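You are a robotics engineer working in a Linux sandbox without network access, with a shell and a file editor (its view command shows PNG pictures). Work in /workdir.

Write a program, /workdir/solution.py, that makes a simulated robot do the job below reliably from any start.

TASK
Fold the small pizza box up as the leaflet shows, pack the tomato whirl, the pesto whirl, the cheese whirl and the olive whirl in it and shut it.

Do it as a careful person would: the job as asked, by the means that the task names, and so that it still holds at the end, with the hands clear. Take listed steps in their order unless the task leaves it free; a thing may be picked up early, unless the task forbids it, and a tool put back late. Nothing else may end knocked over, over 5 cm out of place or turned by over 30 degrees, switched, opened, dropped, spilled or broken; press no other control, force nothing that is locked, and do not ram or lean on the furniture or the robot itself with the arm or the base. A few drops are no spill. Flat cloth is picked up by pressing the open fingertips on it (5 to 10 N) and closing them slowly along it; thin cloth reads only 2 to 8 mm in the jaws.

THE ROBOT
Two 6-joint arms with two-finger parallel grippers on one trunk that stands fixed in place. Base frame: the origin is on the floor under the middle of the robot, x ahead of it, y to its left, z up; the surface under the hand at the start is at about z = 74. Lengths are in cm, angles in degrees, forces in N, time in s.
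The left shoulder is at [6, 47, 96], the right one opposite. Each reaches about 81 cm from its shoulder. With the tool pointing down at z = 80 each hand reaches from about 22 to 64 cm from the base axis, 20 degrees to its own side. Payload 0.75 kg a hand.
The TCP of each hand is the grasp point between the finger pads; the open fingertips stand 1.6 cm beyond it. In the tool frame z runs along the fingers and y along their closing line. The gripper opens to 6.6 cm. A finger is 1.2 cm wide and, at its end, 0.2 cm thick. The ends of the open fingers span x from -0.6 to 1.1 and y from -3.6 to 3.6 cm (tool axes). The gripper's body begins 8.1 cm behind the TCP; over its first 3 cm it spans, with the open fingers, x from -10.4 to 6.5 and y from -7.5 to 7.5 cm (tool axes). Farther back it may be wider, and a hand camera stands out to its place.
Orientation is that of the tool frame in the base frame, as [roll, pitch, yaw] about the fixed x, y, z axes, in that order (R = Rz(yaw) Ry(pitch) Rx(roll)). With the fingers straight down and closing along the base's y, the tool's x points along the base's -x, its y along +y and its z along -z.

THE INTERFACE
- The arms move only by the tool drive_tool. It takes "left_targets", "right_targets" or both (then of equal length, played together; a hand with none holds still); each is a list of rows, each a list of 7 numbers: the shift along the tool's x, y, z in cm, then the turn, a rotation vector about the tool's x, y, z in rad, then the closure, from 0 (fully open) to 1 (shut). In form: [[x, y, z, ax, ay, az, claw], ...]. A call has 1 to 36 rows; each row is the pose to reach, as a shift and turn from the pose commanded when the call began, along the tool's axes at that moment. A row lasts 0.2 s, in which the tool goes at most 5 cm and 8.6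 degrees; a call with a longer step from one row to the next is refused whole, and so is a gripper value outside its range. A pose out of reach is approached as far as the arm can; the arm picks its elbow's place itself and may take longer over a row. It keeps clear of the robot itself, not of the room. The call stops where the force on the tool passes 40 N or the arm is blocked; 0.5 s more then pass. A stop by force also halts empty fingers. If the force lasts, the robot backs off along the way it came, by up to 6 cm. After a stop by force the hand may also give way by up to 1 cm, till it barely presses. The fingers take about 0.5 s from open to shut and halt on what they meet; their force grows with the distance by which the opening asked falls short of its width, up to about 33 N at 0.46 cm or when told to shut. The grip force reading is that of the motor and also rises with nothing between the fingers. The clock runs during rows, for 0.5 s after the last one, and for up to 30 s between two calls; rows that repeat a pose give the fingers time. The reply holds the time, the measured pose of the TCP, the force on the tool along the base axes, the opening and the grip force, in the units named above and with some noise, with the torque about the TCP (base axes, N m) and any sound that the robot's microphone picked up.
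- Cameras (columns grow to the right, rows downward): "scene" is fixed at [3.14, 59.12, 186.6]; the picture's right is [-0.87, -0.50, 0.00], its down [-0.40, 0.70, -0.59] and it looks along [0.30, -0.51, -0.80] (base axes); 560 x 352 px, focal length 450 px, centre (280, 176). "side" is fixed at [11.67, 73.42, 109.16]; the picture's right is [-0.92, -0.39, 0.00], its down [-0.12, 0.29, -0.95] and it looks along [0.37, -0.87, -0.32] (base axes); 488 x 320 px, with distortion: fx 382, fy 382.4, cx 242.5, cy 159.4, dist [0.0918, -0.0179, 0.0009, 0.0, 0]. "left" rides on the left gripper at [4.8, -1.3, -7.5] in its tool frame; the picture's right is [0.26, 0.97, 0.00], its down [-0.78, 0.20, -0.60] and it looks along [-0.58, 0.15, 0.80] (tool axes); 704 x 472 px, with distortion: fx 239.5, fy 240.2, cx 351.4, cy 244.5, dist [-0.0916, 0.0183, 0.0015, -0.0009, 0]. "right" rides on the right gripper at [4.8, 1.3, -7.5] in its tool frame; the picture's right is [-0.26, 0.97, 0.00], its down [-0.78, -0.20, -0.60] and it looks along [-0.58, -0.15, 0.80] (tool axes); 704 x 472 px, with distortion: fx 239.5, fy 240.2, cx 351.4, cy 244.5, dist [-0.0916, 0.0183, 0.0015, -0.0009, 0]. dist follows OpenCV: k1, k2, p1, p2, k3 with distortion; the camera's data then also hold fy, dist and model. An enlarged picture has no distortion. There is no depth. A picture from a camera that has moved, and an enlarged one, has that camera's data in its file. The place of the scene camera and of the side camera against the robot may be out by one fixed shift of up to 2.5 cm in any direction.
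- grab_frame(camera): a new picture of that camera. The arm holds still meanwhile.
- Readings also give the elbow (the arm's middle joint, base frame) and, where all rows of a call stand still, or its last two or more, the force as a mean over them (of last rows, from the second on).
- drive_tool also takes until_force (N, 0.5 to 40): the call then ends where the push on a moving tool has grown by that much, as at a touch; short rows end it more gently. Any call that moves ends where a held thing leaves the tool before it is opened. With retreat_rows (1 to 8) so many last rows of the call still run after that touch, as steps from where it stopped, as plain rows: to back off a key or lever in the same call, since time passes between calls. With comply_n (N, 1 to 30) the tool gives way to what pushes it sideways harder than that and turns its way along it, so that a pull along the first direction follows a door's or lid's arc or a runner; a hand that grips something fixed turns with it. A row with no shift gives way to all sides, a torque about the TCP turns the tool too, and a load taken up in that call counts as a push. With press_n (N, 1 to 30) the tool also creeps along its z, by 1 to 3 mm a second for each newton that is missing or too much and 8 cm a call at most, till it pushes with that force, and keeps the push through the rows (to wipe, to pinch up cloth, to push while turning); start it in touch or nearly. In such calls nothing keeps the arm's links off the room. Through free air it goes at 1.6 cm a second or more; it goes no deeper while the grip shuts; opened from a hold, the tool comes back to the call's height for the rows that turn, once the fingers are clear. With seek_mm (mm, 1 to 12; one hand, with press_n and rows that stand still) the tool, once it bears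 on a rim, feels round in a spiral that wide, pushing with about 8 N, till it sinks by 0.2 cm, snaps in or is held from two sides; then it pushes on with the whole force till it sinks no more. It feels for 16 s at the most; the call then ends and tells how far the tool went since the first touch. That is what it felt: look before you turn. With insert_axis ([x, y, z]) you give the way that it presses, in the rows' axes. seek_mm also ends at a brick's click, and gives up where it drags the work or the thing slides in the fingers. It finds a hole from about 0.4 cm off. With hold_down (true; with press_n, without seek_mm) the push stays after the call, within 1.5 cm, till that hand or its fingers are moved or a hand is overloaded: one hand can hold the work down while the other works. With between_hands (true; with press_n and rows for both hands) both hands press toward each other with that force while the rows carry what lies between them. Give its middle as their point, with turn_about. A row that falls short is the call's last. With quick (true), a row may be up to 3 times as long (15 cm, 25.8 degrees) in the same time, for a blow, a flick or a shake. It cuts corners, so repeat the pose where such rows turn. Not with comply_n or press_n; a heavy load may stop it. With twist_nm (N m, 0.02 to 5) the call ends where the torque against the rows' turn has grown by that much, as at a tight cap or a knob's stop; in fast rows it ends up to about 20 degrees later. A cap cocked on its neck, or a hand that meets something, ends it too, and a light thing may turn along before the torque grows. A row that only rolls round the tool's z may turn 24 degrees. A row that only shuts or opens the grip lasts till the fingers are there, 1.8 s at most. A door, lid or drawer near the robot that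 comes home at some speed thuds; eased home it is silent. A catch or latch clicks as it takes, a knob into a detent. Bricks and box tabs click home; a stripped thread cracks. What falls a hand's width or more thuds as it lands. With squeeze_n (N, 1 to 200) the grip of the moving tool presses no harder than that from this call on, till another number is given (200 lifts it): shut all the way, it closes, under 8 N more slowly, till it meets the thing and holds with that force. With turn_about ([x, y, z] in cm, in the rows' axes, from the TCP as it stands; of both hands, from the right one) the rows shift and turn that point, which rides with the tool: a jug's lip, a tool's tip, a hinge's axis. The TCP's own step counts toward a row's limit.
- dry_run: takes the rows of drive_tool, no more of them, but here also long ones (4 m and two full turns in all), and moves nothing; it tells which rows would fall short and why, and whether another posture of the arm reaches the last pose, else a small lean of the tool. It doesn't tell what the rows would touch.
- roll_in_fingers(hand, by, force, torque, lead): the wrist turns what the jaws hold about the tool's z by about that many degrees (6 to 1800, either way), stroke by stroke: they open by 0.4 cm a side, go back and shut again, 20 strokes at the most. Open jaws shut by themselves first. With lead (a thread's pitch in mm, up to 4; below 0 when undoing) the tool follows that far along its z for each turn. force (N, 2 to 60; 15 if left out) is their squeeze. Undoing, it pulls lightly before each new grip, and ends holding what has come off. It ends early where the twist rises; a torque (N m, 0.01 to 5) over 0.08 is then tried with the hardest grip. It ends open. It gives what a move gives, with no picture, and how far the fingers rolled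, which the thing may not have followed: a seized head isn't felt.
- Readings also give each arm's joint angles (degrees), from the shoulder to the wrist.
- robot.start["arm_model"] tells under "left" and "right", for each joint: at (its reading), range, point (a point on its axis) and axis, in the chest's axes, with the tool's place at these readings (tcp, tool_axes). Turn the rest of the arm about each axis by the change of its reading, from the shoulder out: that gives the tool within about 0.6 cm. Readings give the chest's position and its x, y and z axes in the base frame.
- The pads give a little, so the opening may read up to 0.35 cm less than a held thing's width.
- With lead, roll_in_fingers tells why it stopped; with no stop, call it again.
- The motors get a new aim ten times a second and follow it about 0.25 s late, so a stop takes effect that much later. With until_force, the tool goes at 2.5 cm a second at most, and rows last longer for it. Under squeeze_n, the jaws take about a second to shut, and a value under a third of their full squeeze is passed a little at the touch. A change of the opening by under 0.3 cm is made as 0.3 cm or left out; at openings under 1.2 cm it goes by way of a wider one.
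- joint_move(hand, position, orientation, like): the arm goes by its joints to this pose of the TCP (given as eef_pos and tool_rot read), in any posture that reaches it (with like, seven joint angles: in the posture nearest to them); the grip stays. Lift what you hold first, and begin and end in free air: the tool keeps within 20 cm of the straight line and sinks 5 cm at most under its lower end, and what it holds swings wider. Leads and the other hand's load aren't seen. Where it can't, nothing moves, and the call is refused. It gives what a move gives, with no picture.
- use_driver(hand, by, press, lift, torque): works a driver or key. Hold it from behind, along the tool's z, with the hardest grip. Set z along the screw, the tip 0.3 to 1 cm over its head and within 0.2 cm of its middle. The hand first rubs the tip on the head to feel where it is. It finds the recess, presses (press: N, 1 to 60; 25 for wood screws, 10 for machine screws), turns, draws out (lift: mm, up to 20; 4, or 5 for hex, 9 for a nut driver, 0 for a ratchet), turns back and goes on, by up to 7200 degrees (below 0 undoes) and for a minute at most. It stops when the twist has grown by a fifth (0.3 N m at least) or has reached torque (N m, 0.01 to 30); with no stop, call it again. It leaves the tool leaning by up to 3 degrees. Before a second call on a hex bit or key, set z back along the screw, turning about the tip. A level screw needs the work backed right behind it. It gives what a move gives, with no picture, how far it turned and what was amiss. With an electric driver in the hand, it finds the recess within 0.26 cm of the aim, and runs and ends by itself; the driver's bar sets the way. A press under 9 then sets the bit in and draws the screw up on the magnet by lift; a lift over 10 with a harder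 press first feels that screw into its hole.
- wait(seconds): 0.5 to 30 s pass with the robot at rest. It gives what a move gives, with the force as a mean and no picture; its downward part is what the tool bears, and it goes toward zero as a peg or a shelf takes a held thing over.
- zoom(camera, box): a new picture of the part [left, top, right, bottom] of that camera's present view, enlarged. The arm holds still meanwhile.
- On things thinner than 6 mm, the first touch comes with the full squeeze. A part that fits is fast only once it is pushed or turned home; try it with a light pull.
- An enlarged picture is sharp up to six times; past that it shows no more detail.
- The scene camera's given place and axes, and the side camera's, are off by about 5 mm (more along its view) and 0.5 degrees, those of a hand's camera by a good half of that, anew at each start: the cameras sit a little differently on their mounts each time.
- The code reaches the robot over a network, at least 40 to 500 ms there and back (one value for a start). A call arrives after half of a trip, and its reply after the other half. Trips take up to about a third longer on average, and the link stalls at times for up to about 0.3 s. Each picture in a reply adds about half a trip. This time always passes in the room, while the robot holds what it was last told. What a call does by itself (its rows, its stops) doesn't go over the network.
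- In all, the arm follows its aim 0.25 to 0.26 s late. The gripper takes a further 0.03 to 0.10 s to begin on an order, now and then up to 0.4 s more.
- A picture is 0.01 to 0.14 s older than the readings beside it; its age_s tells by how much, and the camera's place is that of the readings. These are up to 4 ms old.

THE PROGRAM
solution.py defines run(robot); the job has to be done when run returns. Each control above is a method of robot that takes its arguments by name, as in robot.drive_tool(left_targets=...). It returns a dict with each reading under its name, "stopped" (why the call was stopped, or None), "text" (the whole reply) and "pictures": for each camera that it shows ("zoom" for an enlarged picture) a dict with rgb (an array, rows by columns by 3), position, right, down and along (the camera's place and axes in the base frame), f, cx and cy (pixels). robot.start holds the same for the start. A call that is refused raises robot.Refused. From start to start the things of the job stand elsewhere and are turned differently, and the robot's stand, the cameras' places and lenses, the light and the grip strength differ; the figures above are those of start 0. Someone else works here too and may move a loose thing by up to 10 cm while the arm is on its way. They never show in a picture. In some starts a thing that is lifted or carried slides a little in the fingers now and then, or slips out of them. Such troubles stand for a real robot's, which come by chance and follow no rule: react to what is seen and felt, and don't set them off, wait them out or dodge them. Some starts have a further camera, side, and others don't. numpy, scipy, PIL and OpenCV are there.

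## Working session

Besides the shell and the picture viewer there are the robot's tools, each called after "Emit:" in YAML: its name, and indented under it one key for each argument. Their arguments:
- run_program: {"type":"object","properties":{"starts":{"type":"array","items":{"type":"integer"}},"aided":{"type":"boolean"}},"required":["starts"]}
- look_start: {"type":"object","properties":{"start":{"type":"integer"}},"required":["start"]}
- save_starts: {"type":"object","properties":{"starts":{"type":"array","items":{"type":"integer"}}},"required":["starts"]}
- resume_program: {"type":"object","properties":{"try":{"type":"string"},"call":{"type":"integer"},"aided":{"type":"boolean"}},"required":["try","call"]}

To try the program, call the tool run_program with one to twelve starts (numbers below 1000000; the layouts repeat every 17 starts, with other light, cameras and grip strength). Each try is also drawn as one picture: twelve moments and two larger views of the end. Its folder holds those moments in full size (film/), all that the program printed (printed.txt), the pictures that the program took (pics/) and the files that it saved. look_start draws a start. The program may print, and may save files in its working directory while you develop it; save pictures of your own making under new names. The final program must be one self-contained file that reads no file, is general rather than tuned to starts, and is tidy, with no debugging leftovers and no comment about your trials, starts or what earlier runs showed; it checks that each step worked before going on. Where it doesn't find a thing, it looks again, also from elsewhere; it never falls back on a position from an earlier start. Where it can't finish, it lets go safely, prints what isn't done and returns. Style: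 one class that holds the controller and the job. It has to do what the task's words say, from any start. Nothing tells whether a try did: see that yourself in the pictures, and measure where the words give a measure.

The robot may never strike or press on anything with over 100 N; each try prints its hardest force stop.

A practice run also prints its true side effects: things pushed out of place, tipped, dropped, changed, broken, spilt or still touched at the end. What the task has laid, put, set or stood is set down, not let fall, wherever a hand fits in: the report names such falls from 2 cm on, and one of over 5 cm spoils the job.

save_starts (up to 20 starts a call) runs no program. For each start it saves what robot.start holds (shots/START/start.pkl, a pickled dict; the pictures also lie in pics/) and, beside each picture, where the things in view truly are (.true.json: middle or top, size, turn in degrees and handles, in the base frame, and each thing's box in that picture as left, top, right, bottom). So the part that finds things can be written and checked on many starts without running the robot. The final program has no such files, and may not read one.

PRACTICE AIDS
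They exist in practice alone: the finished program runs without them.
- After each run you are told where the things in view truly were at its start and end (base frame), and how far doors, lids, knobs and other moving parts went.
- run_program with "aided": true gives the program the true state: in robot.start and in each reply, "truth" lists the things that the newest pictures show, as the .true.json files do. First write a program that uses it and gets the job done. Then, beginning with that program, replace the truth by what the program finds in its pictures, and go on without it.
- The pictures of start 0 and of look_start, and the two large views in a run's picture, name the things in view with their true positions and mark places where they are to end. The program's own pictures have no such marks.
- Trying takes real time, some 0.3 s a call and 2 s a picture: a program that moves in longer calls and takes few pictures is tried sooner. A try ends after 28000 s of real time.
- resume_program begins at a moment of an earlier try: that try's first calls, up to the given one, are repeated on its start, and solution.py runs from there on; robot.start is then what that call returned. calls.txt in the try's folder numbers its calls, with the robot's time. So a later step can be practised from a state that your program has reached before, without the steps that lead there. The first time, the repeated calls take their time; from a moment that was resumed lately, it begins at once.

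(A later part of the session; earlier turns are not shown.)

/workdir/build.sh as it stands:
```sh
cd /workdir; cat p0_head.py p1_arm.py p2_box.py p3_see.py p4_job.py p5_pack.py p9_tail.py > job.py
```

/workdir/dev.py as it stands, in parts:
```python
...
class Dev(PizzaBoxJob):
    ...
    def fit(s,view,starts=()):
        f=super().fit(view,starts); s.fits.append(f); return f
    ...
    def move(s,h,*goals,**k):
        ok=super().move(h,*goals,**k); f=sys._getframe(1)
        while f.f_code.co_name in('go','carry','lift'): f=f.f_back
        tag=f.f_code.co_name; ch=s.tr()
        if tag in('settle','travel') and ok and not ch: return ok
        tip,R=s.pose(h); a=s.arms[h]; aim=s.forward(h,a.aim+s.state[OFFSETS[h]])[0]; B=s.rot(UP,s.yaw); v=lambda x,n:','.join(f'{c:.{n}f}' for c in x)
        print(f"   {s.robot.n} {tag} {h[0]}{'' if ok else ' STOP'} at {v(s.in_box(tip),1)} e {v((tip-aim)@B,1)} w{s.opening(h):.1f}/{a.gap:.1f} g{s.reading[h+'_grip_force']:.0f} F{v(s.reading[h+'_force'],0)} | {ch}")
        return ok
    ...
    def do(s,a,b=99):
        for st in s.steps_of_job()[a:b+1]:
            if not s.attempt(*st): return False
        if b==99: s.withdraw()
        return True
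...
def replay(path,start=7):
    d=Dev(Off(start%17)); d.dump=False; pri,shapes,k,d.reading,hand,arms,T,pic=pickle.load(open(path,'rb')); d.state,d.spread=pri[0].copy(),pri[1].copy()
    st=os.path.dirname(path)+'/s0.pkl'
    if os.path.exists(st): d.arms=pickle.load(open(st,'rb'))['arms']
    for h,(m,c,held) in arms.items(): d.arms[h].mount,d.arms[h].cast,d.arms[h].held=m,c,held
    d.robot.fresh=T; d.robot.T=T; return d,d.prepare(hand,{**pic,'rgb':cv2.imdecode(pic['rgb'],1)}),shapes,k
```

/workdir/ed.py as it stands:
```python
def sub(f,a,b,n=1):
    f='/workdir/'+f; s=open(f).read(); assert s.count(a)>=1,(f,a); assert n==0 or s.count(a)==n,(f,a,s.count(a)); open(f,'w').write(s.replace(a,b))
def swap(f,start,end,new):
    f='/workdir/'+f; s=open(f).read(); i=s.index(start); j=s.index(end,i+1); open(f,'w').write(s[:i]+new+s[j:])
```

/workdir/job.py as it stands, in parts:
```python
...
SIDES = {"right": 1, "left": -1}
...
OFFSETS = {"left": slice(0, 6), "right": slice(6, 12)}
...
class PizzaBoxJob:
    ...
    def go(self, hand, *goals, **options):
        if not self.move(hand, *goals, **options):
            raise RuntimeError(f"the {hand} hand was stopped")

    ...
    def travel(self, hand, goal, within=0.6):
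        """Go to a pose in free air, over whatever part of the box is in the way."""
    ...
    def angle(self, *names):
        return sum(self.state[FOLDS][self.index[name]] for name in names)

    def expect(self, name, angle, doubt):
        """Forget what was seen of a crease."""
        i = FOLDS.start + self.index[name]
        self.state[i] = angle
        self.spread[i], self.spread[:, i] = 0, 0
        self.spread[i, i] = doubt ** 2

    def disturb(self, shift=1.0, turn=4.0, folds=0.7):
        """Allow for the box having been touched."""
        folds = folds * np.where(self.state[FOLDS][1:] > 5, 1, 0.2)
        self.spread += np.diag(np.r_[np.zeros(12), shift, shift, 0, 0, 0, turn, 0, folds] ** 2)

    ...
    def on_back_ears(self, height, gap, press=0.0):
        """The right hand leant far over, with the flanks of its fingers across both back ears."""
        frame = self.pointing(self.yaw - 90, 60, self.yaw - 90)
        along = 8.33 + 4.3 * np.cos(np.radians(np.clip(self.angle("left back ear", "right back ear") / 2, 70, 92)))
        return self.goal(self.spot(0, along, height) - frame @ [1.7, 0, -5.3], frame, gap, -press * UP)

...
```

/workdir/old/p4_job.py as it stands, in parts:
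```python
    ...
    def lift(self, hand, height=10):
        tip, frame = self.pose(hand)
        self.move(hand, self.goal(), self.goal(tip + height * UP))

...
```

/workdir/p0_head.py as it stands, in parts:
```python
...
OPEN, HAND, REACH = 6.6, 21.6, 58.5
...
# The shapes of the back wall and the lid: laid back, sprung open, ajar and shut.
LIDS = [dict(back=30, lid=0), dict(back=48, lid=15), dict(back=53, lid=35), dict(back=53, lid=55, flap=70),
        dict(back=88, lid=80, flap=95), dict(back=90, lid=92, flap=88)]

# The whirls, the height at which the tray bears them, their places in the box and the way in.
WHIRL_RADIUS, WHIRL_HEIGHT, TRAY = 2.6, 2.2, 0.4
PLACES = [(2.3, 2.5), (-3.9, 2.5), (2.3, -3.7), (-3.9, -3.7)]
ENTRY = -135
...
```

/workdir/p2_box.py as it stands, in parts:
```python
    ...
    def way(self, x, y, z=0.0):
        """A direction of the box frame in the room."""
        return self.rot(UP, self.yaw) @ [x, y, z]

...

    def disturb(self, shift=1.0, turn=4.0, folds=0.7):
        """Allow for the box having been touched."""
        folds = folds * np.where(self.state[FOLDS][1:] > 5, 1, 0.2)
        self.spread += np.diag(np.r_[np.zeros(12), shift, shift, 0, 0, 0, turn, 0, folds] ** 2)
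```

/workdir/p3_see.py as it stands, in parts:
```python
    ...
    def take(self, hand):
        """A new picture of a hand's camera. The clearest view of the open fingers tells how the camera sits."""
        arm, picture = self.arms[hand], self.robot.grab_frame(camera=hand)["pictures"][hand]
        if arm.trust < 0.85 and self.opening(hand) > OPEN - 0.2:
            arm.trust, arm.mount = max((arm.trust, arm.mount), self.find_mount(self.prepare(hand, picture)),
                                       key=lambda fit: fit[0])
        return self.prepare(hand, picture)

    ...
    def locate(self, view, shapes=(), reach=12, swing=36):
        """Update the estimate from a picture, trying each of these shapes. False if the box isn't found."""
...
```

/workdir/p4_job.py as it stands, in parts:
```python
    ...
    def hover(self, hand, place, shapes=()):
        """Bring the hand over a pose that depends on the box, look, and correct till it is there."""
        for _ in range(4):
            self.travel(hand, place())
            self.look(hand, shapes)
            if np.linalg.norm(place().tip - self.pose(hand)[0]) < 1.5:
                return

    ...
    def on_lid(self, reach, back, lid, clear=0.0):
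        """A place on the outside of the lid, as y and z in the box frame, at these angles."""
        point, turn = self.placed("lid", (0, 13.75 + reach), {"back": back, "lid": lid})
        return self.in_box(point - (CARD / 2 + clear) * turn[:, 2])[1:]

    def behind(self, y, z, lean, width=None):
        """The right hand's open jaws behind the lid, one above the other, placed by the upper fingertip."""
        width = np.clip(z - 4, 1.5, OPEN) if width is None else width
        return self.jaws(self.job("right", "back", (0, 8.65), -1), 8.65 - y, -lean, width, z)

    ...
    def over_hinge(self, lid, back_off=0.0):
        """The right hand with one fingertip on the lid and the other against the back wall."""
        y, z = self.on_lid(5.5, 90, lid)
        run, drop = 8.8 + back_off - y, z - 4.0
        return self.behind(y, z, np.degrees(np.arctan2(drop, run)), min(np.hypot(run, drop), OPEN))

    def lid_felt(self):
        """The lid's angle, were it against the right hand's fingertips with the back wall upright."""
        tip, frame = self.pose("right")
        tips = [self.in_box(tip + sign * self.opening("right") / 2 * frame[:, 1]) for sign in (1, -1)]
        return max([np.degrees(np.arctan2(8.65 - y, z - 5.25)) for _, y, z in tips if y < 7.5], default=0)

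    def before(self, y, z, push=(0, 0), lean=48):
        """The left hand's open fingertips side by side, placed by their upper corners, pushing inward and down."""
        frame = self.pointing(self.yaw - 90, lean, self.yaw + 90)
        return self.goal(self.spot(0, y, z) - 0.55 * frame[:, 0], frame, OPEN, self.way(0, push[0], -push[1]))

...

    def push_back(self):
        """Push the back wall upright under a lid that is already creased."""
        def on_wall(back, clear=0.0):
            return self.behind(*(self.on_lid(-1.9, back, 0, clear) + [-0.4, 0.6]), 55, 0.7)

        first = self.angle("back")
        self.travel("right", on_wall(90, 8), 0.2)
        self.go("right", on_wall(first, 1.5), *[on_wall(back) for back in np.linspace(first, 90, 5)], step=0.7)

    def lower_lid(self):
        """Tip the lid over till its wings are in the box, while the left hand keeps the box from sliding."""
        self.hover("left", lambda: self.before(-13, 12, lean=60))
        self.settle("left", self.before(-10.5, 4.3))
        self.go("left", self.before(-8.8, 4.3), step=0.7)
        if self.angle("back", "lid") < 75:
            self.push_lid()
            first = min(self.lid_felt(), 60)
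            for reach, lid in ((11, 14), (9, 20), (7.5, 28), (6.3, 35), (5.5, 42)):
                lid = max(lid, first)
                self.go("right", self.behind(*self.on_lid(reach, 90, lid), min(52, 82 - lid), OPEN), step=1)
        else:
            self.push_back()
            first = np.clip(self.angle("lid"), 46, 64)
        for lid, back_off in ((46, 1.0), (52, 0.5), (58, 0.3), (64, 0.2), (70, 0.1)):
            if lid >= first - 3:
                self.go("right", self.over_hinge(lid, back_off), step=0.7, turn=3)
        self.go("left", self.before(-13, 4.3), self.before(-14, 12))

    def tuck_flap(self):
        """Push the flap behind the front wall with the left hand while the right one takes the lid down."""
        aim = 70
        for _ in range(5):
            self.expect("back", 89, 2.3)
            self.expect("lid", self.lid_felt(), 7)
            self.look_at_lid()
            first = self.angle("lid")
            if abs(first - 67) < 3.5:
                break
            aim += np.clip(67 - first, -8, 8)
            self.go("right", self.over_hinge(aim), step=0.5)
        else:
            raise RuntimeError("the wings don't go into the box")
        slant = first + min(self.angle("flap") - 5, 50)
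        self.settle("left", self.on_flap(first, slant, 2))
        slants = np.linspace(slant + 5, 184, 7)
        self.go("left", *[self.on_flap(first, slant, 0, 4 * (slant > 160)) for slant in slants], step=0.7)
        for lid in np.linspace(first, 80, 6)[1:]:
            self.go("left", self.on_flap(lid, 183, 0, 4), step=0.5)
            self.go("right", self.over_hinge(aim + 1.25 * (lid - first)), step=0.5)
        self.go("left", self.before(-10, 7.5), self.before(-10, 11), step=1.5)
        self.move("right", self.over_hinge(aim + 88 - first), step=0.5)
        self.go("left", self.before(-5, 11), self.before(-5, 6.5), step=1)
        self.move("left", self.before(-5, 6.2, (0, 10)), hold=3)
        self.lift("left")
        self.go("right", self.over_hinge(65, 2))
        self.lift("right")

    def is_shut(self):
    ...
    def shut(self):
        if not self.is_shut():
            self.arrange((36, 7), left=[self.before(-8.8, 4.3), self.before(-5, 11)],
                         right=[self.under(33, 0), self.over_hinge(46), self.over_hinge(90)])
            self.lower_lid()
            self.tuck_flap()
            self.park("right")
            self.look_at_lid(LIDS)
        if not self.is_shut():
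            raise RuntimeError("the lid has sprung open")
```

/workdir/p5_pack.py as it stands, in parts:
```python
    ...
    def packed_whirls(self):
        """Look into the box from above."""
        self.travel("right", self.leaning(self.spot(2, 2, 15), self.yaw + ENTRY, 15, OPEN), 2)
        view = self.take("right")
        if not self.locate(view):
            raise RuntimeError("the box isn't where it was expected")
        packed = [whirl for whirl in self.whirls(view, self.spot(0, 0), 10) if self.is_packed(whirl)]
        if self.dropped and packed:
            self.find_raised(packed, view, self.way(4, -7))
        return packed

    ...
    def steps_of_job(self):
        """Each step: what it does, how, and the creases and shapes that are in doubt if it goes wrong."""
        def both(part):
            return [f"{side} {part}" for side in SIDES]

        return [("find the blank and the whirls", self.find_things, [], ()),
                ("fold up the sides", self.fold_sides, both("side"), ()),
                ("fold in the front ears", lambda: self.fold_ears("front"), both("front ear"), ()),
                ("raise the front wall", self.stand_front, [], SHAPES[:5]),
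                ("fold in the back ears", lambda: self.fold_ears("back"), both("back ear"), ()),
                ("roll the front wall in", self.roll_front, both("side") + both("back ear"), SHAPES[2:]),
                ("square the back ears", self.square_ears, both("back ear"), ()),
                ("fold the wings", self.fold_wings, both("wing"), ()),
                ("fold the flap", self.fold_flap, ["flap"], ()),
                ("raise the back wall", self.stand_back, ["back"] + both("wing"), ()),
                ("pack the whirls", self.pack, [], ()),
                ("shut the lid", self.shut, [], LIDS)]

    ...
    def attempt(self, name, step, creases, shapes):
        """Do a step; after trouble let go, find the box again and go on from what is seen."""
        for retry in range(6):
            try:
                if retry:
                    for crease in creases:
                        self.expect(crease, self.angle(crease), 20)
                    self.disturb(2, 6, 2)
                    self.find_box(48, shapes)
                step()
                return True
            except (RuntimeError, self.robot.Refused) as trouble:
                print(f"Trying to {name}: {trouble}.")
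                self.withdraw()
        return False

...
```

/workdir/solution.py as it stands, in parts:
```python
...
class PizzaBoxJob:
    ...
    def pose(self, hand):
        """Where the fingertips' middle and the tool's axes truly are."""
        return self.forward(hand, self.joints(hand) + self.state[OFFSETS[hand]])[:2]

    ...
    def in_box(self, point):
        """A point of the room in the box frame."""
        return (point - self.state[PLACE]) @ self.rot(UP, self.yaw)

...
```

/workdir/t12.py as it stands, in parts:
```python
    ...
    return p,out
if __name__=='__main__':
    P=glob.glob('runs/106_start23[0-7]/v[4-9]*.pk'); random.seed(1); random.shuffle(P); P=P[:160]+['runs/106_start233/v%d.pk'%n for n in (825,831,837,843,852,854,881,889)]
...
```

View /workdir/pics/m.png

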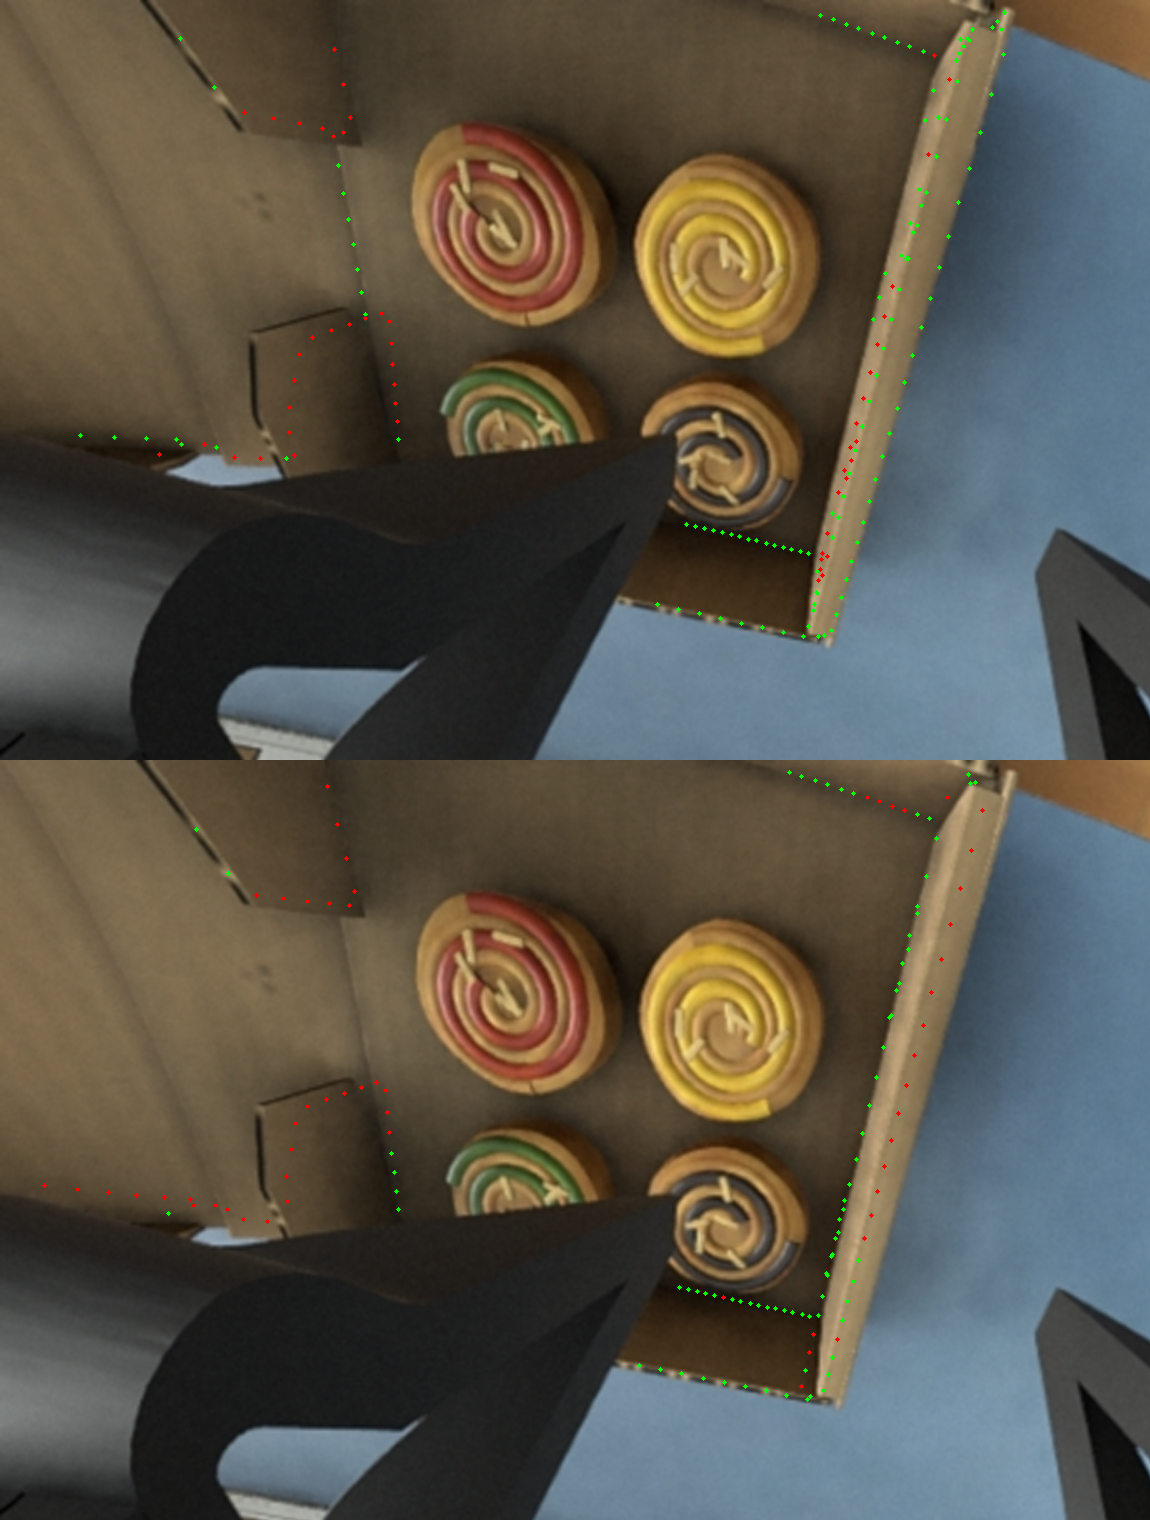

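```bash
cd /workdir && cat > t14.py <<'E'
from dev import *
import sys,glob,re
from multiprocessing import Pool
def one(p):
    d,view,shapes,k=replay(p)
    if view.hand!='right' or d.angle('inner')<80: return None
    E=['left back ear','right back ear']; pri=[d.angle(n) for n in E]
    for n in E: d.expect(n,92,7)
    d.spread[OFFSETS[view.hand], OFFSETS[view.hand]] += np.diag([0.1, 0.1, 0.15, 0.3, 0.3, 0.2]) ** 2
    d.disturb(0.05, 0.2, 0.1)
    f=PizzaBoxJob.fit(d,view)
    return p,[(pri[j],f.state[18+d.index[n]],d.robot.T[n]['now'] if n in d.robot.T else np.nan,np.sqrt(f.spread[18+d.index[n],18+d.index[n]])) for j,n in enumerate(E)],f.evidence/f.amount
if __name__=='__main__':
    P=[p for p in glob.glob('runs/10[06]_start*/v*.pk') if os.path.exists(p.replace('/v','/w')[:-2]+'jpg')]
    R=[r for r in Pool(2).map(one,P) if r]; print(len(R))
    A=np.array([r[1] for r in R]); print('rms before',np.sqrt(np.nanmean((A[...,0]-A[...,2])**2,0)),'after',np.sqrt(np.nanmean((A[...,1]-A[...,2])**2,0)),'sd',np.median(A[...,3],0), 'ratio',np.percentile([r[2] for r in R],[0,5,50]))
    for r,a in zip(R,A):
        if np.nanmax(np.abs(a[:,:2]-a[:,2:3]))>6: print(r[0][5:],np.round(a).ravel())
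E
time python3 t14.py
```

```text
118
rms before [4.42 0.43] after [2.73 1.24] sd [1.17 1.02] ratio [0.37 0.39 0.46]
106_start233/v800.pk [97. 82. 82.  1. 95. 93. 95.  1.]
106_start233/v775.pk [97. 82. 82.  1. 95. 94. 95.  1.]
106_start233/v684.pk [96. 90. 96.  1. 95. 92. 95.  1.]
106_start233/v714.pk [96. 90. 96.  1. 95. 94. 95.  1.]
106_start233/v821.pk [97. 82. 82.  1. 95. 94. 95.  1.]
106_start233/v739.pk [97. 90. 96.  1. 95. 94. 95.  1.]
100_start122/v730.pk [93. 85. 84.  1. 94. 94. 94.  1.]
100_start122/v692.pk [93. 84. 84.  1. 94. 94. 94.  1.]
100_start122/v711.pk [93. 85. 84.  1. 94. 94. 94.  1.]
100_start100/v638.pk [94. 86. 86.  1. 92. 92. 92.  1.]
100_start100/v658.pk [94. 86. 86.  1. 92. 93. 92.  1.]
100_start100/v679.pk [94. 86. 86.  1. 92. 92. 92.  1.]
100_start121/v674.pk [93. 83. 82.  1. 95. 94. 95.  1.]
100_start121/v651.pk [93. 83. 82.  1. 95. 93. 95.  1.]
100_start121/v694.pk [93. 82. 82.  1. 95. 94. 95.  1.]
106_start236/v721.pk [92. 84. 84.  1. 93. 94. 94.  1.]
106_start236/v677.pk [93. 84. 84.  1. 93. 92. 94.  1.]
106_start236/v701.pk [92. 85. 84.  1. 93. 94. 94.  1.]
100_start123/v639.pk [93. 86. 87.  1. 94. 92. 94.  1.]
100_start151/v701.pk [97. 89. 97.  1. 97. 94. 97.  1.]
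100_start151/v720.pk [97. 86. 86.  1. 97. 95. 97.  1.]
100_start151/v680.pk [97. 85. 97.  1. 97. 94. 97.  1.]
100_start151/v762.pk [97. 86. 86.  1. 97. 94. 97.  1.]
100_start151/v742.pk [97. 86. 86.  1. 97. 94. 97.  1.]
real	0m24.270s
user	0m45.154s
sys	0m1.117s
```

```bash
cd /workdir && python3 - <<'E'
from ed import *
sub('p2_box.py','''    def disturb(self''','''    def doubt(self, names, degrees):
        """Allow for these creases having been bent either way."""
        for name in names:
            self.expect(name, self.angle(name), degrees)

    def disturb(self''')
sub('p5_pack.py','''                    for crease in creases:
                        self.expect(crease, self.angle(crease), 20)
''','''                    self.doubt(creases, 20)
''')
sub('p5_pack.py','''        view = self.take("right")
        if not self.locate(view):
''','''        self.doubt([f"{side} back ear" for side in SIDES], 7)
        view = self.take("right")
        if not self.locate(view):
''')
E
sh build.sh; for n in 230 231 232 233 234 235 236 237; do echo "## $n"; sed -n '/FAULT \(lowered\|tuck\|early\) /,$p' runs/106_start$n/log.txt | grep -E "FAULT|look|settle r|back_off" | head -7 | cut -c1-170; done
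```

```text
## 230
FAULT early 720
 722 look l ok 43/121  box 35.8,5.7,180 e(-0.2,-0.2,1) 
   726 settle r at -0.0,32.1,17.8 e -0.0,0.0,0.0 w6.4/6.6 g0 F2,2,5 | @=35.9,5.6,179
   736 back_off l at -0.2,-12.7,12.1 e 0.0,0.1,0.1 w6.6/6.6 g0 F10,-6,-7 | 
   737 back_off r at -0.0,10.8,16.1 e 0.2,0.0,-0.3 w6.6/6.6 g0 F4,5,-6 | ba=70 li=25 @=35.9,7.0,179
   740 settle r at 3.6,33.7,24.0 e 0.0,-0.1,0.1 w6.6/6.6 g0 F11,9,2 | li=18
 742 look l ok 30/91 [9, 27, 30, 12, 17, 17, -6, -4, -8, -3, -2, -3] box 35.5,6.5,180 e(-0.4,-0.5,1) ba=44 li=27/18
## 231
FAULT tuck 940
   941 back_off l at -0.0,-11.2,15.3 e 0.0,-0.2,0.0 w6.6/6.6 g0 F6,-4,-7 | li=74 fl=63
   942 back_off r at -0.2,8.2,15.6 e -0.0,0.1,0.3 w6.6/6.6 g0 F-1,1,-8 | ba=64 li=50 @=35.2,7.5,180
   944 settle r at 3.2,34.7,24.5 e 0.1,-0.1,0.5 w6.6/6.6 g0 F8,7,2 | li=43
 946 look l ok 38/110 [4, 20, 38, 19, 17, 18, -8, -8, -8, -4, 0, -3] box 35.6,7.0,179 e(0.4,-0.5,-1) ba=54 li=37/43 fl=53/62
 948 look l ok 45/137 [45, 20] box 35.6,6.9,179 e(0.4,-0.6,-1) 
   954 settle r at 0.1,16.6,3.5 e 0.1,-0.0,-0.1 w0.8/0.7 g0 F-6,-4,6 | @=35.2,7.3,180
## 232
FAULT tuck 942
   943 back_off l at -0.0,-10.8,15.5 e 0.0,-0.0,0.0 w6.5/6.6 g0 F7,-4,-7 | fl=62
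   944 back_off r at -0.1,8.7,15.0 e 0.1,0.0,-0.1 w6.6/6.6 g0 F-2,-0,-8 | ba=63 li=51 @=35.0,5.8,181
   946 settle r at 4.0,33.5,24.2 e 0.0,-0.0,0.3 w6.6/6.6 g0 F10,8,2 | li=43
 948 look l ok 39/96 [18, 24, 39, 18, 19, 15] box 35.3,5.6,181 e(0.3,-0.2,0) ba=54 li=42/43
 950 look l ok 53/128  box 35.2,5.8,181 e(0.2,-0.0,0) 
   953 settle r at 0.1,16.8,23.1 e 0.1,0.2,-0.0 w0.8/0.7 g0 F0,-1,5 | @=35.0,5.6,181
## 233
FAULT lowered 873
   874 back_off l at -0.3,-17.7,20.8 e -0.2,0.1,0.5 w6.6/6.6 g0 F0,-2,-8 | @=39.0,9.0,180
   875 back_off r at -0.4,8.6,15.4 e -0.2,-0.1,0.1 w6.6/6.6 g0 F-1,-1,-7 | li=46 ba=67 @=39.0,9.3,180
   877 settle r at 6.8,36.6,24.1 e -0.2,-0.0,0.2 w6.6/6.6 g0 F9,8,1 | li=37
 879 look l ok 42/106 [16, 42, 32, 16, 11, 11] box 39.3,8.8,181 e(0.3,-0.5,1) ba=57 li=29/37
 881 look l FAIL 18/134 [18, 15] box 39.2,8.5,180 e(0.2,-0.8,0) 
   882 back_off l at 0.2,-17.6,19.0 e 0.1,0.1,0.2 w6.6/6.6 g0 F-2,-1,-8 | 
## 234
FAULT lowered 778
   779 back_off l at -0.0,-18.2,20.5 e -0.0,-0.1,0.4 w6.6/6.6 g0 F-0,-2,-8 | 
   780 back_off r at -0.4,8.7,15.3 e -0.2,-0.0,0.2 w6.6/6.6 g0 F-0,1,-7 | ba=66 li=46 @=35.5,6.7,180
   783 settle r at 3.2,33.9,24.2 e -0.0,-0.1,0.2 w6.6/6.6 g0 F9,8,1 | li=37
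 785 look l ok 31/88 [9, 25, 31, 13, 16, 11] box 35.2,6.1,180 e(-0.3,-0.6,-0) ba=51 li=35/37
 787 look l ok 40/128 [40, 23] box 35.2,6.3,180 e(-0.3,-0.4,-0) 
   799 back_off l at -0.7,-14.4,11.1 e 0.2,0.3,0.2 w6.6/6.6 g0 F8,-4,-7 | rbe=93 ba=78 li=41 lbe=92 @=37.6,9.1,183
## 235
FAULT lowered 784
   785 back_off l at -0.1,-18.0,20.2 e -0.1,0.0,0.1 w6.6/6.6 g0 F0,-2,-8 | 
   786 back_off r at -0.3,8.5,15.2 e -0.1,-0.1,0.1 w6.6/6.6 g0 F-1,0,-7 | ba=66 li=46 @=34.5,6.4,181
   789 settle r at 3.4,33.8,24.2 e 0.0,-0.1,0.2 w6.6/6.6 g0 F9,7,1 | li=37
 791 look l ok 29/87 [4, 21, 29, 15, 16, 13, -4, -4, 11, -4, -1, -11] box 34.7,5.8,181 e(0.2,-0.6,0) ba=55 li=35/37
 793 look l ok 43/131 [43, 35] box 34.6,6.1,181 e(0.1,-0.3,0) 
   797 settle r at -0.1,16.7,3.6 e -0.1,0.1,-0.1 w0.8/0.7 g0 F-6,-4,7 | @=34.4,6.1,182
## 236
FAULT early 721
 723 look l ok 50/117 [34, 50] box 35.9,6.2,181 e(0.5,-0.1,1) lbe=92/84
   727 settle r at 0.3,32.5,16.9 e 0.3,-0.0,0.1 w6.4/6.6 g0 F2,1,4 | @=35.4,6.0,181
   737 back_off l at -0.3,-12.7,12.3 e -0.0,0.0,0.2 w6.6/6.6 g0 F9,-4,-6 | 
   738 back_off r at -0.1,10.6,16.5 e 0.1,-0.1,0.0 w6.6/6.6 g0 F-2,-1,-9 | ba=70 li=27 @=35.3,7.4,181
   740 settle r at 4.6,33.9,24.3 e 0.1,-0.3,0.4 w6.6/6.6 g0 F10,8,2 | ba=44 li=20
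 742 look l ok 38/99 [17, 38, 37, 20, 14, 13] box 35.5,6.7,181 e(0.2,-0.7,0) ba=48 li=16/20
## 237
FAULT tuck 881
   882 back_off l at 0.3,-11.0,15.5 e 0.1,-0.0,0.2 w6.6/6.6 g0 F10,-7,-6 | li=74 fl=63
   883 back_off r at -0.0,8.3,15.1 e -0.0,0.0,-0.0 w6.6/6.6 g0 F-2,-1,-8 | ba=65 li=51 @=34.9,6.0,181
   885 settle r at 4.0,33.6,24.2 e 0.1,-0.1,0.3 w6.6/6.6 g0 F10,8,2 | li=43
 887 look l ok 29/92 [6, 24, 29, 17, 11, 16, -5, -3, 16, 4, -6, -9] box 35.0,5.7,182 e(0.1,-0.3,1) ba=49 li=31/43 fl=53/63 rw=97/89
 889 look l FAIL 21/144 [21, 19] box 35.1,5.3,182 e(0.2,-0.7,1) 
   890 back_off l at -0.1,-17.6,18.9 e -0.1,0.0,0.1 w6.6/6.6 g0 F-1,-2,-9 | 
```

```bash
cd /workdir && python3 - <<'E'
from ed import *
swap('p0_head.py','LIDS = [','\n\n# The whirls','''LIDS = [dict(back=30, lid=0), dict(back=45, lid=18), dict(back=69, lid=20), dict(back=66, lid=39),
        dict(back=63, lid=55, flap=66), dict(back=88, lid=80, flap=95), dict(back=90, lid=92, flap=88)]''')
swap('p4_job.py','    def push_back(self):','    def lower_lid','')
swap('p4_job.py','''            first = min(self.lid_felt(), 60)''','''        for lid, back_off in''','''            first = min(self.lid_felt(), 60)
        else:
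            first = min(self.angle("lid") + 10, 55)
            self.travel("right", self.behind(21, self.on_lid(11, 90, first)[1], 52, OPEN))
        for reach, lid in ((11, 14), (9, 20), (7.5, 28), (6.3, 35), (5.5, 42)):
            lid = max(lid, first)
            self.go("right", self.behind(*self.on_lid(reach, 90, lid), min(52, 82 - lid), OPEN), step=1)
''')
sub('p4_job.py','''        self.go("left", self.before(-5, 11), self.before(-5, 6.5), step=1)
        self.move("left", self.before(-5, 6.2, (0, 10)), hold=3)
        self.lift("left")
        self.go("right", self.over_hinge(65, 2))
        self.lift("right")
''','''        self.press_lid()
        self.go("right", self.over_hinge(65, 2))
        self.lift("right")

    def press_lid(self):
        self.go("left", self.before(-5, 11), self.before(-5, 6.5), step=1)
        self.move("left", self.before(-5, 6.2, (0, 10)), hold=3)
        self.lift("left")
''')
sub('p4_job.py','''            self.lower_lid()
            self.tuck_flap()
''','''            if self.angle("back", "lid") < 160:
                self.lower_lid()
                self.tuck_flap()
            else:
                self.hover("left", lambda: self.before(-13, 14, lean=60))
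                self.press_lid()
''')
sub('p5_pack.py','''self.shut, [], LIDS)''','''self.shut, [], LIDS)''')
E
sh build.sh; cat > t15.py <<'E'
from dev import *
import sys
from multiprocessing import Pool
C={230:(742,70,18),231:(946,64,43),232:(948,63,43),233:(879,66,37),234:(785,66,37),235:(791,66,37),236:(742,44,20),237:(887,65,43)}
def one(n):
    c,b,l=C[n]; d,view,shapes,k=replay(f'runs/106_start{n}/v{c}.pk'); d.fits=[]
    ok=PizzaBoxJob.locate(d,view,LIDS,**k)
    return n,ok,(b,l),round(d.angle('back')),round(d.angle('lid')),[round(f.evidence) for f in d.fits],round(d.fits[0].amount)
for r in Pool(2).map(one,C): print(r)
E
python3 t15.py; sed -n '/def lower_lid/,/def tuck_flap/p' p4_job.py
```

```text
(230, np.True_, (70, 18), 46, 18, [20, 28, 21, 13, 12, 15, 11, -6, -4, -4, 1, -3, -2, -3], 85)
(231, np.True_, (64, 43), 65, 29, [9, 24, 37, 24, 14, 15, 13, -7, -8, -5, -5, -4, 0, -3], 95)
(232, np.True_, (63, 43), 68, 21, [9, 29, 30, 21, 14, 19, 14], 88)
(233, np.True_, (66, 37), 50, 21, [16, 28, 28, 15, 4, 12, 12, 0, -6, -9, -5, -4, 1, -2], 92)
(234, np.True_, (66, 37), 65, 19, [6, 26, 28, 11, 13, 15, 13, -14, -2, -6, -5, -4, -7, -12], 93)
(235, np.True_, (66, 37), 67, 19, [11, 17, 27, 16, 13, 17, 13, -4, -4, -2, -5, -2, -1, -11], 86)
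(236, np.True_, (44, 20), 46, 19, [20, 37, 35, 18, 16, 13, 22], 95)
(237, np.True_, (65, 43), 49, 20, [8, 27, 25, 17, 13, 15, 16, -4, -3, 20, -1, -2, -5, -5], 89)
    def lower_lid(self):
        """Tip the lid over till its wings are in the box, while the left hand keeps the box from sliding."""
        self.hover("left", lambda: self.before(-13, 12, lean=60))
        self.settle("left", self.before(-10.5, 4.3))
        self.go("left", self.before(-8.8, 4.3), step=0.7)
        if self.angle("back", "lid") < 75:
            self.push_lid()
            first = min(self.lid_felt(), 60)
        else:
            first = min(self.angle("lid") + 10, 55)
            self.travel("right", self.behind(21, self.on_lid(11, 90, first)[1], 52, OPEN))
        for reach, lid in ((11, 14), (9, 20), (7.5, 28), (6.3, 35), (5.5, 42)):
            lid = max(lid, first)
            self.go("right", self.behind(*self.on_lid(reach, 90, lid), min(52, 82 - lid), OPEN), step=1)
        for lid, back_off in ((46, 1.0), (52, 0.5), (58, 0.3), (64, 0.2), (70, 0.1)):
            if lid >= first - 3:
                self.go("right", self.over_hinge(lid, back_off), step=0.7, turn=3)
        self.go("left", self.before(-13, 4.3), self.before(-14, 12))

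    def tuck_flap(self):
```

```bash
cd /workdir && cat > t15.py <<'E'
from dev import *
import sys
from multiprocessing import Pool
C=[(230,742,18),(231,946,43),(231,948,43),(233,879,37),(233,881,37),(235,791,37),(235,793,37),(237,887,43),(237,889,43),(236,742,20)]
def one(a):
    n,c,l=a; out=[]
    for b in (42,46,50,54,58,62,66):
        d,view,shapes,k=replay(f'runs/106_start{n}/v{c}.pk'); d.fits=[]
        d.expect('back',b,1); d.expect('lid',l,1); d.disturb(.5,1,.5)
        out.append(round(PizzaBoxJob.fit(d,view).evidence))
    return n,c,l,out,d.robot.T.get('back',{}).get('now')
for r in Pool(2).map(one,C): print(r)
E
python3 t15.py; ls runs/106_start233 | grep -v "^[vw][0-9]"
```

```text
(230, 742, 18, [33, 35, 31, 29, 23, 19, 21], None)
(231, 946, 43, [36, 51, 49, 40, 31, 21, 17], None)
(231, 948, 43, [42, 43, 47, 44, 32, 30, 30], None)
(233, 879, 37, [29, 34, 41, 28, 23, 15, 18], None)
(233, 881, 37, [23, 24, 26, 28, 20, 18, 18], None)
(235, 791, 37, [24, 31, 33, 26, 15, 17, 18], None)
(235, 793, 37, [35, 37, 40, 40, 36, 30, 23], None)
(237, 887, 43, [22, 24, 24, 30, 18, 20, 16], None)
(237, 889, 43, [23, 25, 25, 25, 26, 27, 25], None)
(236, 742, 20, [37, 37, 35, 33, 27, 24, 25], None)
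calls.txt
film
film.png
log.txt
pics
printed.txt
s0.pkl
s1.pkl
s10.pkl
s11.pkl
s2.pkl
s3.pkl
s4.pkl
s5.pkl
s6.pkl
s7.pkl
s8.pkl
s9.pkl
solution.py
```

```bash
cd /workdir && python3 - <<'E'
from ed import *
swap('p0_head.py','LIDS = [','\n\n# The whirls','''LIDS = [dict(back=30, lid=0), dict(back=45, lid=19), dict(back=50, lid=34), dict(back=49, lid=44, flap=62),
        dict(back=50, lid=56, flap=68), dict(back=88, lid=80, flap=95), dict(back=90, lid=92, flap=88)]''')
E
sh build.sh; cat > faulty.py <<'E'
import sys
sys.path.insert(0,'/workdir')
from dev import *
class Faulty(Dev):
    """Each fault is thrown once, to try the way back."""
    def once(s,k):
        if k in s.faults: s.faults.remove(k); print('FAULT',k,s.robot.n); return True
    def tuck_flap(s):
        if s.once('lowered'): raise RuntimeError('injected')
        super().tuck_flap()
    def on_flap(s,lid,slant,*a):
        if slant==183 and lid>73 and s.once('tuck'): raise RuntimeError('injected')
        return super().on_flap(lid,slant,*a)
    def over_hinge(s,lid,back_off=0.):
        if sys._getframe(1).f_code.co_name=='lower_lid' and lid==52 and s.once('early'): raise RuntimeError('injected')
        if sys._getframe(1).f_code.co_name=='tuck_flap' and s.in_box(s.pose('left')[0])[2]>10.5 and s.in_box(s.pose('left')[0])[1]>-11.5 and s.once('press'): raise RuntimeError('injected')
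        return super().over_hinge(lid,back_off)
@guard
def run(robot):
    h=int(abs(robot.start['left_eef_pos'][0]*100)+abs(robot.start['right_eef_pos'][1]*100))
    d=Faulty(robot)
    d.faults=[{'early','tuck'},{'lowered','press'},{'tuck','press'},{'lowered','tuck'}][h%4]; print('FAULTS',sorted(d.faults))
    d.do(0,99)
E
cp faulty.py solution.py; python3 -c "import solution"
```

```text
(no output)
```

Emit:
run_program:
  starts: [240,241,242,243,244,245,246,247,248,249,250,251]
  aided: true

```text
start 240: the program ran to its end; ended at 1452 s after 788 calls; force stops 2, the hardest at 40 N; side effects: none; picture: runs/107_start240/film.png
truly, at the start (base frame, cm): small pizza box middle [53.0, 21.6, 74.1], turned 158.0 degrees; tomato whirl middle [44.3, -30.4, 75.5], turned -121.0 degrees; small pizza box inside top [52.9, 21.5, 74.3], turned 158.0 degrees; pesto whirl middle [39.8, -37.8, 75.5], turned -51.0 degrees; cheese whirl middle [51.6, -34.8, 75.5], turned 19.0 degrees; olive whirl middle [47.2, -42.2, 75.5], turned 89.0 degrees; small baking tray middle [45.7, -36.3, 74.5], turned -121.0 degrees; small pizza box right lid wing middle [35.5, 4.8, 74.1], turned to 0.0 degrees (shut 90.0, open 0.0); small pizza box lid flap middle [40.7, -8.1, 74.1], turned to 0.0 degrees (shut 90.0, open 0.0); small pizza box lid middle [44.6, 1.4, 74.1], turned to 0.0 degrees (shut 90.0, open 0.0); small pizza box right back ear middle [38.8, 15.4, 74.1], turned to 0.0 degrees (shut 90.0, open 0.0); small pizza box back wall middle [48.7, 11.3, 74.1], turned to -0.0 degrees (shut 90.0, open 0.0); small pizza box left lid wing middle [53.4, -2.6, 74.1], turned to 0.0 degrees (shut 90.0, open 0.0); small pizza box right side middle [43.1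, 25.7, 74.1], turned to -0.0 degrees (shut 90.0, open 0.0); small pizza box left back ear middle [58.6, 7.2, 74.1], turned to 0.0 degrees (shut 90.0, open 0.0)
truly, at the end (base frame, cm): small pizza box middle [37.6, 7.6, 74.1], turned -178.0 degrees; tomato whirl middle [35.2, 5.2, 75.4], turned -94.0 degrees; small pizza box inside top [37.6, 7.5, 74.3], turned -178.0 degrees; pesto whirl middle [41.8, 5.6, 75.4], turned -50.0 degrees; cheese whirl middle [35.4, 11.5, 75.4], turned 26.0 degrees; olive whirl middle [42.2, 11.7, 75.4], turned 83.0 degrees; small pizza box wall top middle [37.3, 16.0, 79.3], turned to 85.1 degrees (shut 90.0, open 0.0); small pizza box front wall middle [37.2, 16.3, 76.7], turned to 89.5 degrees (shut 90.0, open 0.0); small pizza box right front ear middle [32.0, 15.8, 76.7], turned to 89.6 degrees (shut 90.0, open 0.0); small pizza box inner wall middle [37.3, 15.6, 76.8], turned to 94.1 degrees (shut 90.0, open 0.0); small baking tray middle [45.7, -36.2, 74.5], turned -121.0 degrees; small pizza box lid flap middle [37.3, 15.2, 76.5], turned to 86.1 degrees (shut 90.0, open 0.0); small pizza box left front ear middle [42.5, 16.2, 76.7], turned to 89.6 degrees (shut 90.0, open 0.0); small pizza box lid middle [37.6, 7.0, 78.9], turned to 93.9 degrees (shut 90.0, open 0.0); small pizza box right side middle [29.4, 7.3, 76.7], turned to 89.6 degrees (shut 90.0, open 0.0); small pizza box right back ear middle [32.6, -0.8, 76.7], turned to 90.7 degrees (shut 90.0, open 0.0)
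truly, parts that move: small pizza box right lid wing turns from 90 (shut) to 0 (open) degrees: 0 at the start, 0 to 171.8 on the way, 88.6 at the end; small pizza box lid flap turns from 90 (shut) to 0 (open) degrees: 0 at the start, 0 to 117.4 on the way, 86.1 at the end; small pizza box lid turns from 90 (shut) to 0 (open) degrees: 0 at the start, -0.3 to 93.9 on the way, 93.9 at the end; small pizza box right back ear turns from 90 (shut) to 0 (open) degrees: 0 at the start, -8.5 to 172 on the way, 90.7 at the end; small pizza box back wall turns from 90 (shut) to 0 (open) degrees: -0 at the start, -0.3 to 90.6 on the way, 86.8 at the end; small pizza box left lid wing turns from 90 (shut) to 0 (open) degrees: 0 at the start, 0 to 172 on the way, 89.5 at the end; small pizza box right side turns from 90 (shut) to 0 (open) degrees: -0 at the start, -0 to 139.7 on the way, 89.6 at the end; small pizza box left back ear turns from 90 (shut) to 0 (open) degrees: 0 at the start, -13.4 to 172 on the way, 89.4 at the end

start 241: the program ran to its end; ended at 1741 s after 848 calls; force stops 3, the hardest at 40 N; side effects: none; picture: runs/107_start241/film.png
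truly, at the start (base frame, cm): small pizza box middle [38.6, 13.1, 74.1], turned -157.0 degrees; tomato whirl middle [44.8, -29.1, 75.5], turned -89.0 degrees; small pizza box inside top [38.6, 12.9, 74.3], turned -157.0 degrees; pesto whirl middle [44.9, -37.7, 75.5], turned -19.0 degrees; cheese whirl middle [53.4, -29.0, 75.5], turned 51.0 degrees; olive whirl middle [53.5, -37.6, 75.5], turned 121.0 degrees; small baking tray middle [49.2, -33.4, 74.5], turned -89.0 degrees; small pizza box right back ear middle [33.0, -1.4, 74.1], turned to 0.0 degrees (shut 90.0, open 0.0); small pizza box right side middle [28.7, 8.9, 74.1], turned to 0.0 degrees (shut 90.0, open 0.0); small pizza box lid flap middle [51.0, -16.6, 74.1], turned to 0.0 degrees (shut 90.0, open 0.0); small pizza box back wall middle [42.9, 2.7, 74.1], turned to -0.0 degrees (shut 90.0, open 0.0); small pizza box right lid wing middle [38.2, -11.2, 74.1], turned to 0.0 degrees (shut 90.0, open 0.0); small pizza box right front ear middle [24.3, 19.3, 74.1], turned to -0.0 degrees (shut 90.0, open 0.0); small pizza box lid middle [47.0, -7.1, 74.1], turned to 0.0 degrees (shut 90.0, open 0.0); small pizza box front wall middle [34.2, 23.4, 74.1], turned to -0.0 degrees (shut 90.0, open 0.0); small pizza box left back ear middle [52.7, 6.9, 74.1], turned to 0.0 degrees (shut 90.0, open 0.0)
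truly, at the end (base frame, cm): small pizza box middle [33.3, 8.9, 74.1], turned -179.0 degrees; tomato whirl middle [31.6, 6.2, 75.4], turned -79.0 degrees; small pizza box inside top [33.3, 8.7, 74.3], turned -179.0 degrees; pesto whirl middle [37.9, 5.9, 75.4], turned -20.0 degrees; cheese whirl middle [31.2, 12.4, 75.4], turned 47.0 degrees; olive whirl middle [37.7, 13.0, 75.4], turned 125.0 degrees; small pizza box wall top middle [33.3, 17.2, 79.3], turned to 85.2 degrees (shut 90.0, open 0.0); small pizza box front wall middle [33.3, 17.6, 76.7], turned to 89.5 degrees (shut 90.0, open 0.0); small pizza box inner wall middle [33.3, 16.9, 76.8], turned to 94.0 degrees (shut 90.0, open 0.0); small pizza box left front ear middle [38.5, 17.3, 76.7], turned to 89.6 degrees (shut 90.0, open 0.0); small pizza box right front ear middle [28.0, 17.2, 76.7], turned to 89.6 degrees (shut 90.0, open 0.0); small pizza box lid flap middle [33.3, 16.4, 76.5], turned to 85.4 degrees (shut 90.0, open 0.0); small baking tray middle [49.3, -33.4, 74.5], turned -89.0 degrees; small pizza box lid middle [33.4, 8.2, 78.9], turned to 94.4 degrees (shut 90.0, open 0.0); small pizza box left side middle [41.5, 9.0, 76.7], turned to 89.6 degrees (shut 90.0, open 0.0); small pizza box left lid wing middle [40.9, 8.5, 76.9], turned to 94.5 degrees (shut 90.0, open 0.0)
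truly, parts that move: small pizza box right back ear turns from 90 (shut) to 0 (open) degrees: 0 at the start, -11.9 to 172 on the way, 90.8 at the end; small pizza box right side turns from 90 (shut) to 0 (open) degrees: 0 at the start, 0 to 140.9 on the way, 89.6 at the end; small pizza box lid flap turns from 90 (shut) to 0 (open) degrees: 0 at the start, 0 to 123.2 on the way, 85.4 at the end; small pizza box back wall turns from 90 (shut) to 0 (open) degrees: -0 at the start, -0.5 to 90.6 on the way, 87.8 at the end; small pizza box right lid wing turns from 90 (shut) to 0 (open) degrees: 0 at the start, 0 to 172 on the way, 88.6 at the end; small pizza box right front ear turns from 90 (shut) to 0 (open) degrees: -0 at the start, -12 to 148.7 on the way, 89.6 at the end; small pizza box lid turns from 90 (shut) to 0 (open) degrees: 0 at the start, -0.8 to 94.4 on the way, 94.4 at the end; small pizza box front wall turns from 90 (shut) to 0 (open) degrees: -0 at the start, -0.1 to 90.5 on the way, 89.5 at the end

start 242: the program ran to its end; ended at 1997 s after 994 calls; force stops 1, the hardest at 40 N; side effects: none; picture: runs/107_start242/film.png
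truly, at the start (base frame, cm): small pizza box middle [46.3, 12.1, 74.1], turned -178.0 degrees; tomato whirl middle [33.9, -38.1, 75.5], turned -92.0 degrees; small pizza box inside top [46.3, 12.0, 74.3], turned -178.0 degrees; pesto whirl middle [33.6, -46.7, 75.5], turned -22.0 degrees; cheese whirl middle [42.5, -38.4, 75.5], turned 48.0 degrees; olive whirl middle [42.2, -47.0, 75.5], turned 118.0 degrees; small pizza box right back ear middle [35.9, 0.6, 74.1], turned to 0.0 degrees (shut 90.0, open 0.0); small pizza box right lid wing middle [37.3, -10.4, 74.1], turned to 0.0 degrees (shut 90.0, open 0.0); small pizza box right side middle [35.6, 11.8, 74.1], turned to -0.0 degrees (shut 90.0, open 0.0); small pizza box lid middle [47.0, -9.8, 74.1], turned to 0.0 degrees (shut 90.0, open 0.0); small pizza box back wall middle [46.6, 0.9, 74.1], turned to -0.0 degrees (shut 90.0, open 0.0); small pizza box lid flap middle [47.3, -20.0, 74.1], turned to 0.0 degrees (shut 90.0, open 0.0); small baking tray middle [38.1, -42.5, 74.5], turned -92.0 degrees; small pizza box left lid wing middle [56.6, -9.8, 74.1], turned to 0.0 degrees (shut 90.0, open 0.0); small pizza box right front ear middle [35.2, 23.0, 74.1], turned to -0.0 degrees (shut 90.0, open 0.0); small pizza box left back ear middle [57.3, 1.3, 74.1], turned to 0.0 degrees (shut 90.0, open 0.0)
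truly, at the end (base frame, cm): small pizza box middle [33.9, 6.5, 74.1], turned -180.0 degrees; tomato whirl middle [31.9, 4.0, 75.4], turned -96.0 degrees; small pizza box inside top [33.9, 6.3, 74.3], turned -180.0 degrees; pesto whirl middle [38.1, 4.1, 75.4], turned -24.0 degrees; cheese whirl middle [32.2, 10.4, 75.4], turned 50.0 degrees; olive whirl middle [38.2, 10.5, 75.4], turned 119.0 degrees; small pizza box wall top middle [33.8, 14.8, 79.3], turned to 83.9 degrees (shut 90.0, open 0.0); small pizza box front wall middle [33.8, 15.1, 76.7], turned to 89.5 degrees (shut 90.0, open 0.0); small baking tray middle [38.1, -42.5, 74.5], turned -92.0 degrees; small pizza box inner wall middle [33.9, 14.4, 76.8], turned to 95.3 degrees (shut 90.0, open 0.0); small pizza box right front ear middle [28.6, 14.8, 76.7], turned to 89.6 degrees (shut 90.0, open 0.0); small pizza box left front ear middle [39.1, 14.8, 76.7], turned to 89.6 degrees (shut 90.0, open 0.0); small pizza box lid flap middle [33.9, 14.0, 76.5], turned to 85.7 degrees (shut 90.0, open 0.0); small pizza box back wall middle [34.0, -2.3, 76.7], turned to 88.0 degrees (shut 90.0, open 0.0); small pizza box right back ear middle [28.7, -1.8, 76.7], turned to 92.9 degrees (shut 90.0, open 0.0); small pizza box lid middle [33.9, 5.8, 78.9], turned to 94.1 degrees (shut 90.0, open 0.0)
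truly, parts that move: small pizza box right back ear turns from 90 (shut) to 0 (open) degrees: 0 at the start, -6.4 to 172 on the way, 92.9 at the end; small pizza box right lid wing turns from 90 (shut) to 0 (open) degrees: 0 at the start, 0 to 172 on the way, 89.6 at the end; small pizza box right side turns from 90 (shut) to 0 (open) degrees: -0 at the start, -0 to 138.3 on the way, 89.7 at the end; small pizza box lid turns from 90 (shut) to 0 (open) degrees: 0 at the start, -0.1 to 94.1 on the way, 94.1 at the end; small pizza box back wall turns from 90 (shut) to 0 (open) degrees: -0 at the start, -0.6 to 90.7 on the way, 88 at the end; small pizza box lid flap turns from 90 (shut) to 0 (open) degrees: 0 at the start, 0 to 124.1 on the way, 85.7 at the end; small pizza box left lid wing turns from 90 (shut) to 0 (open) degrees: 0 at the start, 0 to 171.6 on the way, 93.6 at the end; small pizza box right front ear turns from 90 (shut) to 0 (open) degrees: -0 at the start, -6.4 to 149.5 on the way, 89.6 at the end

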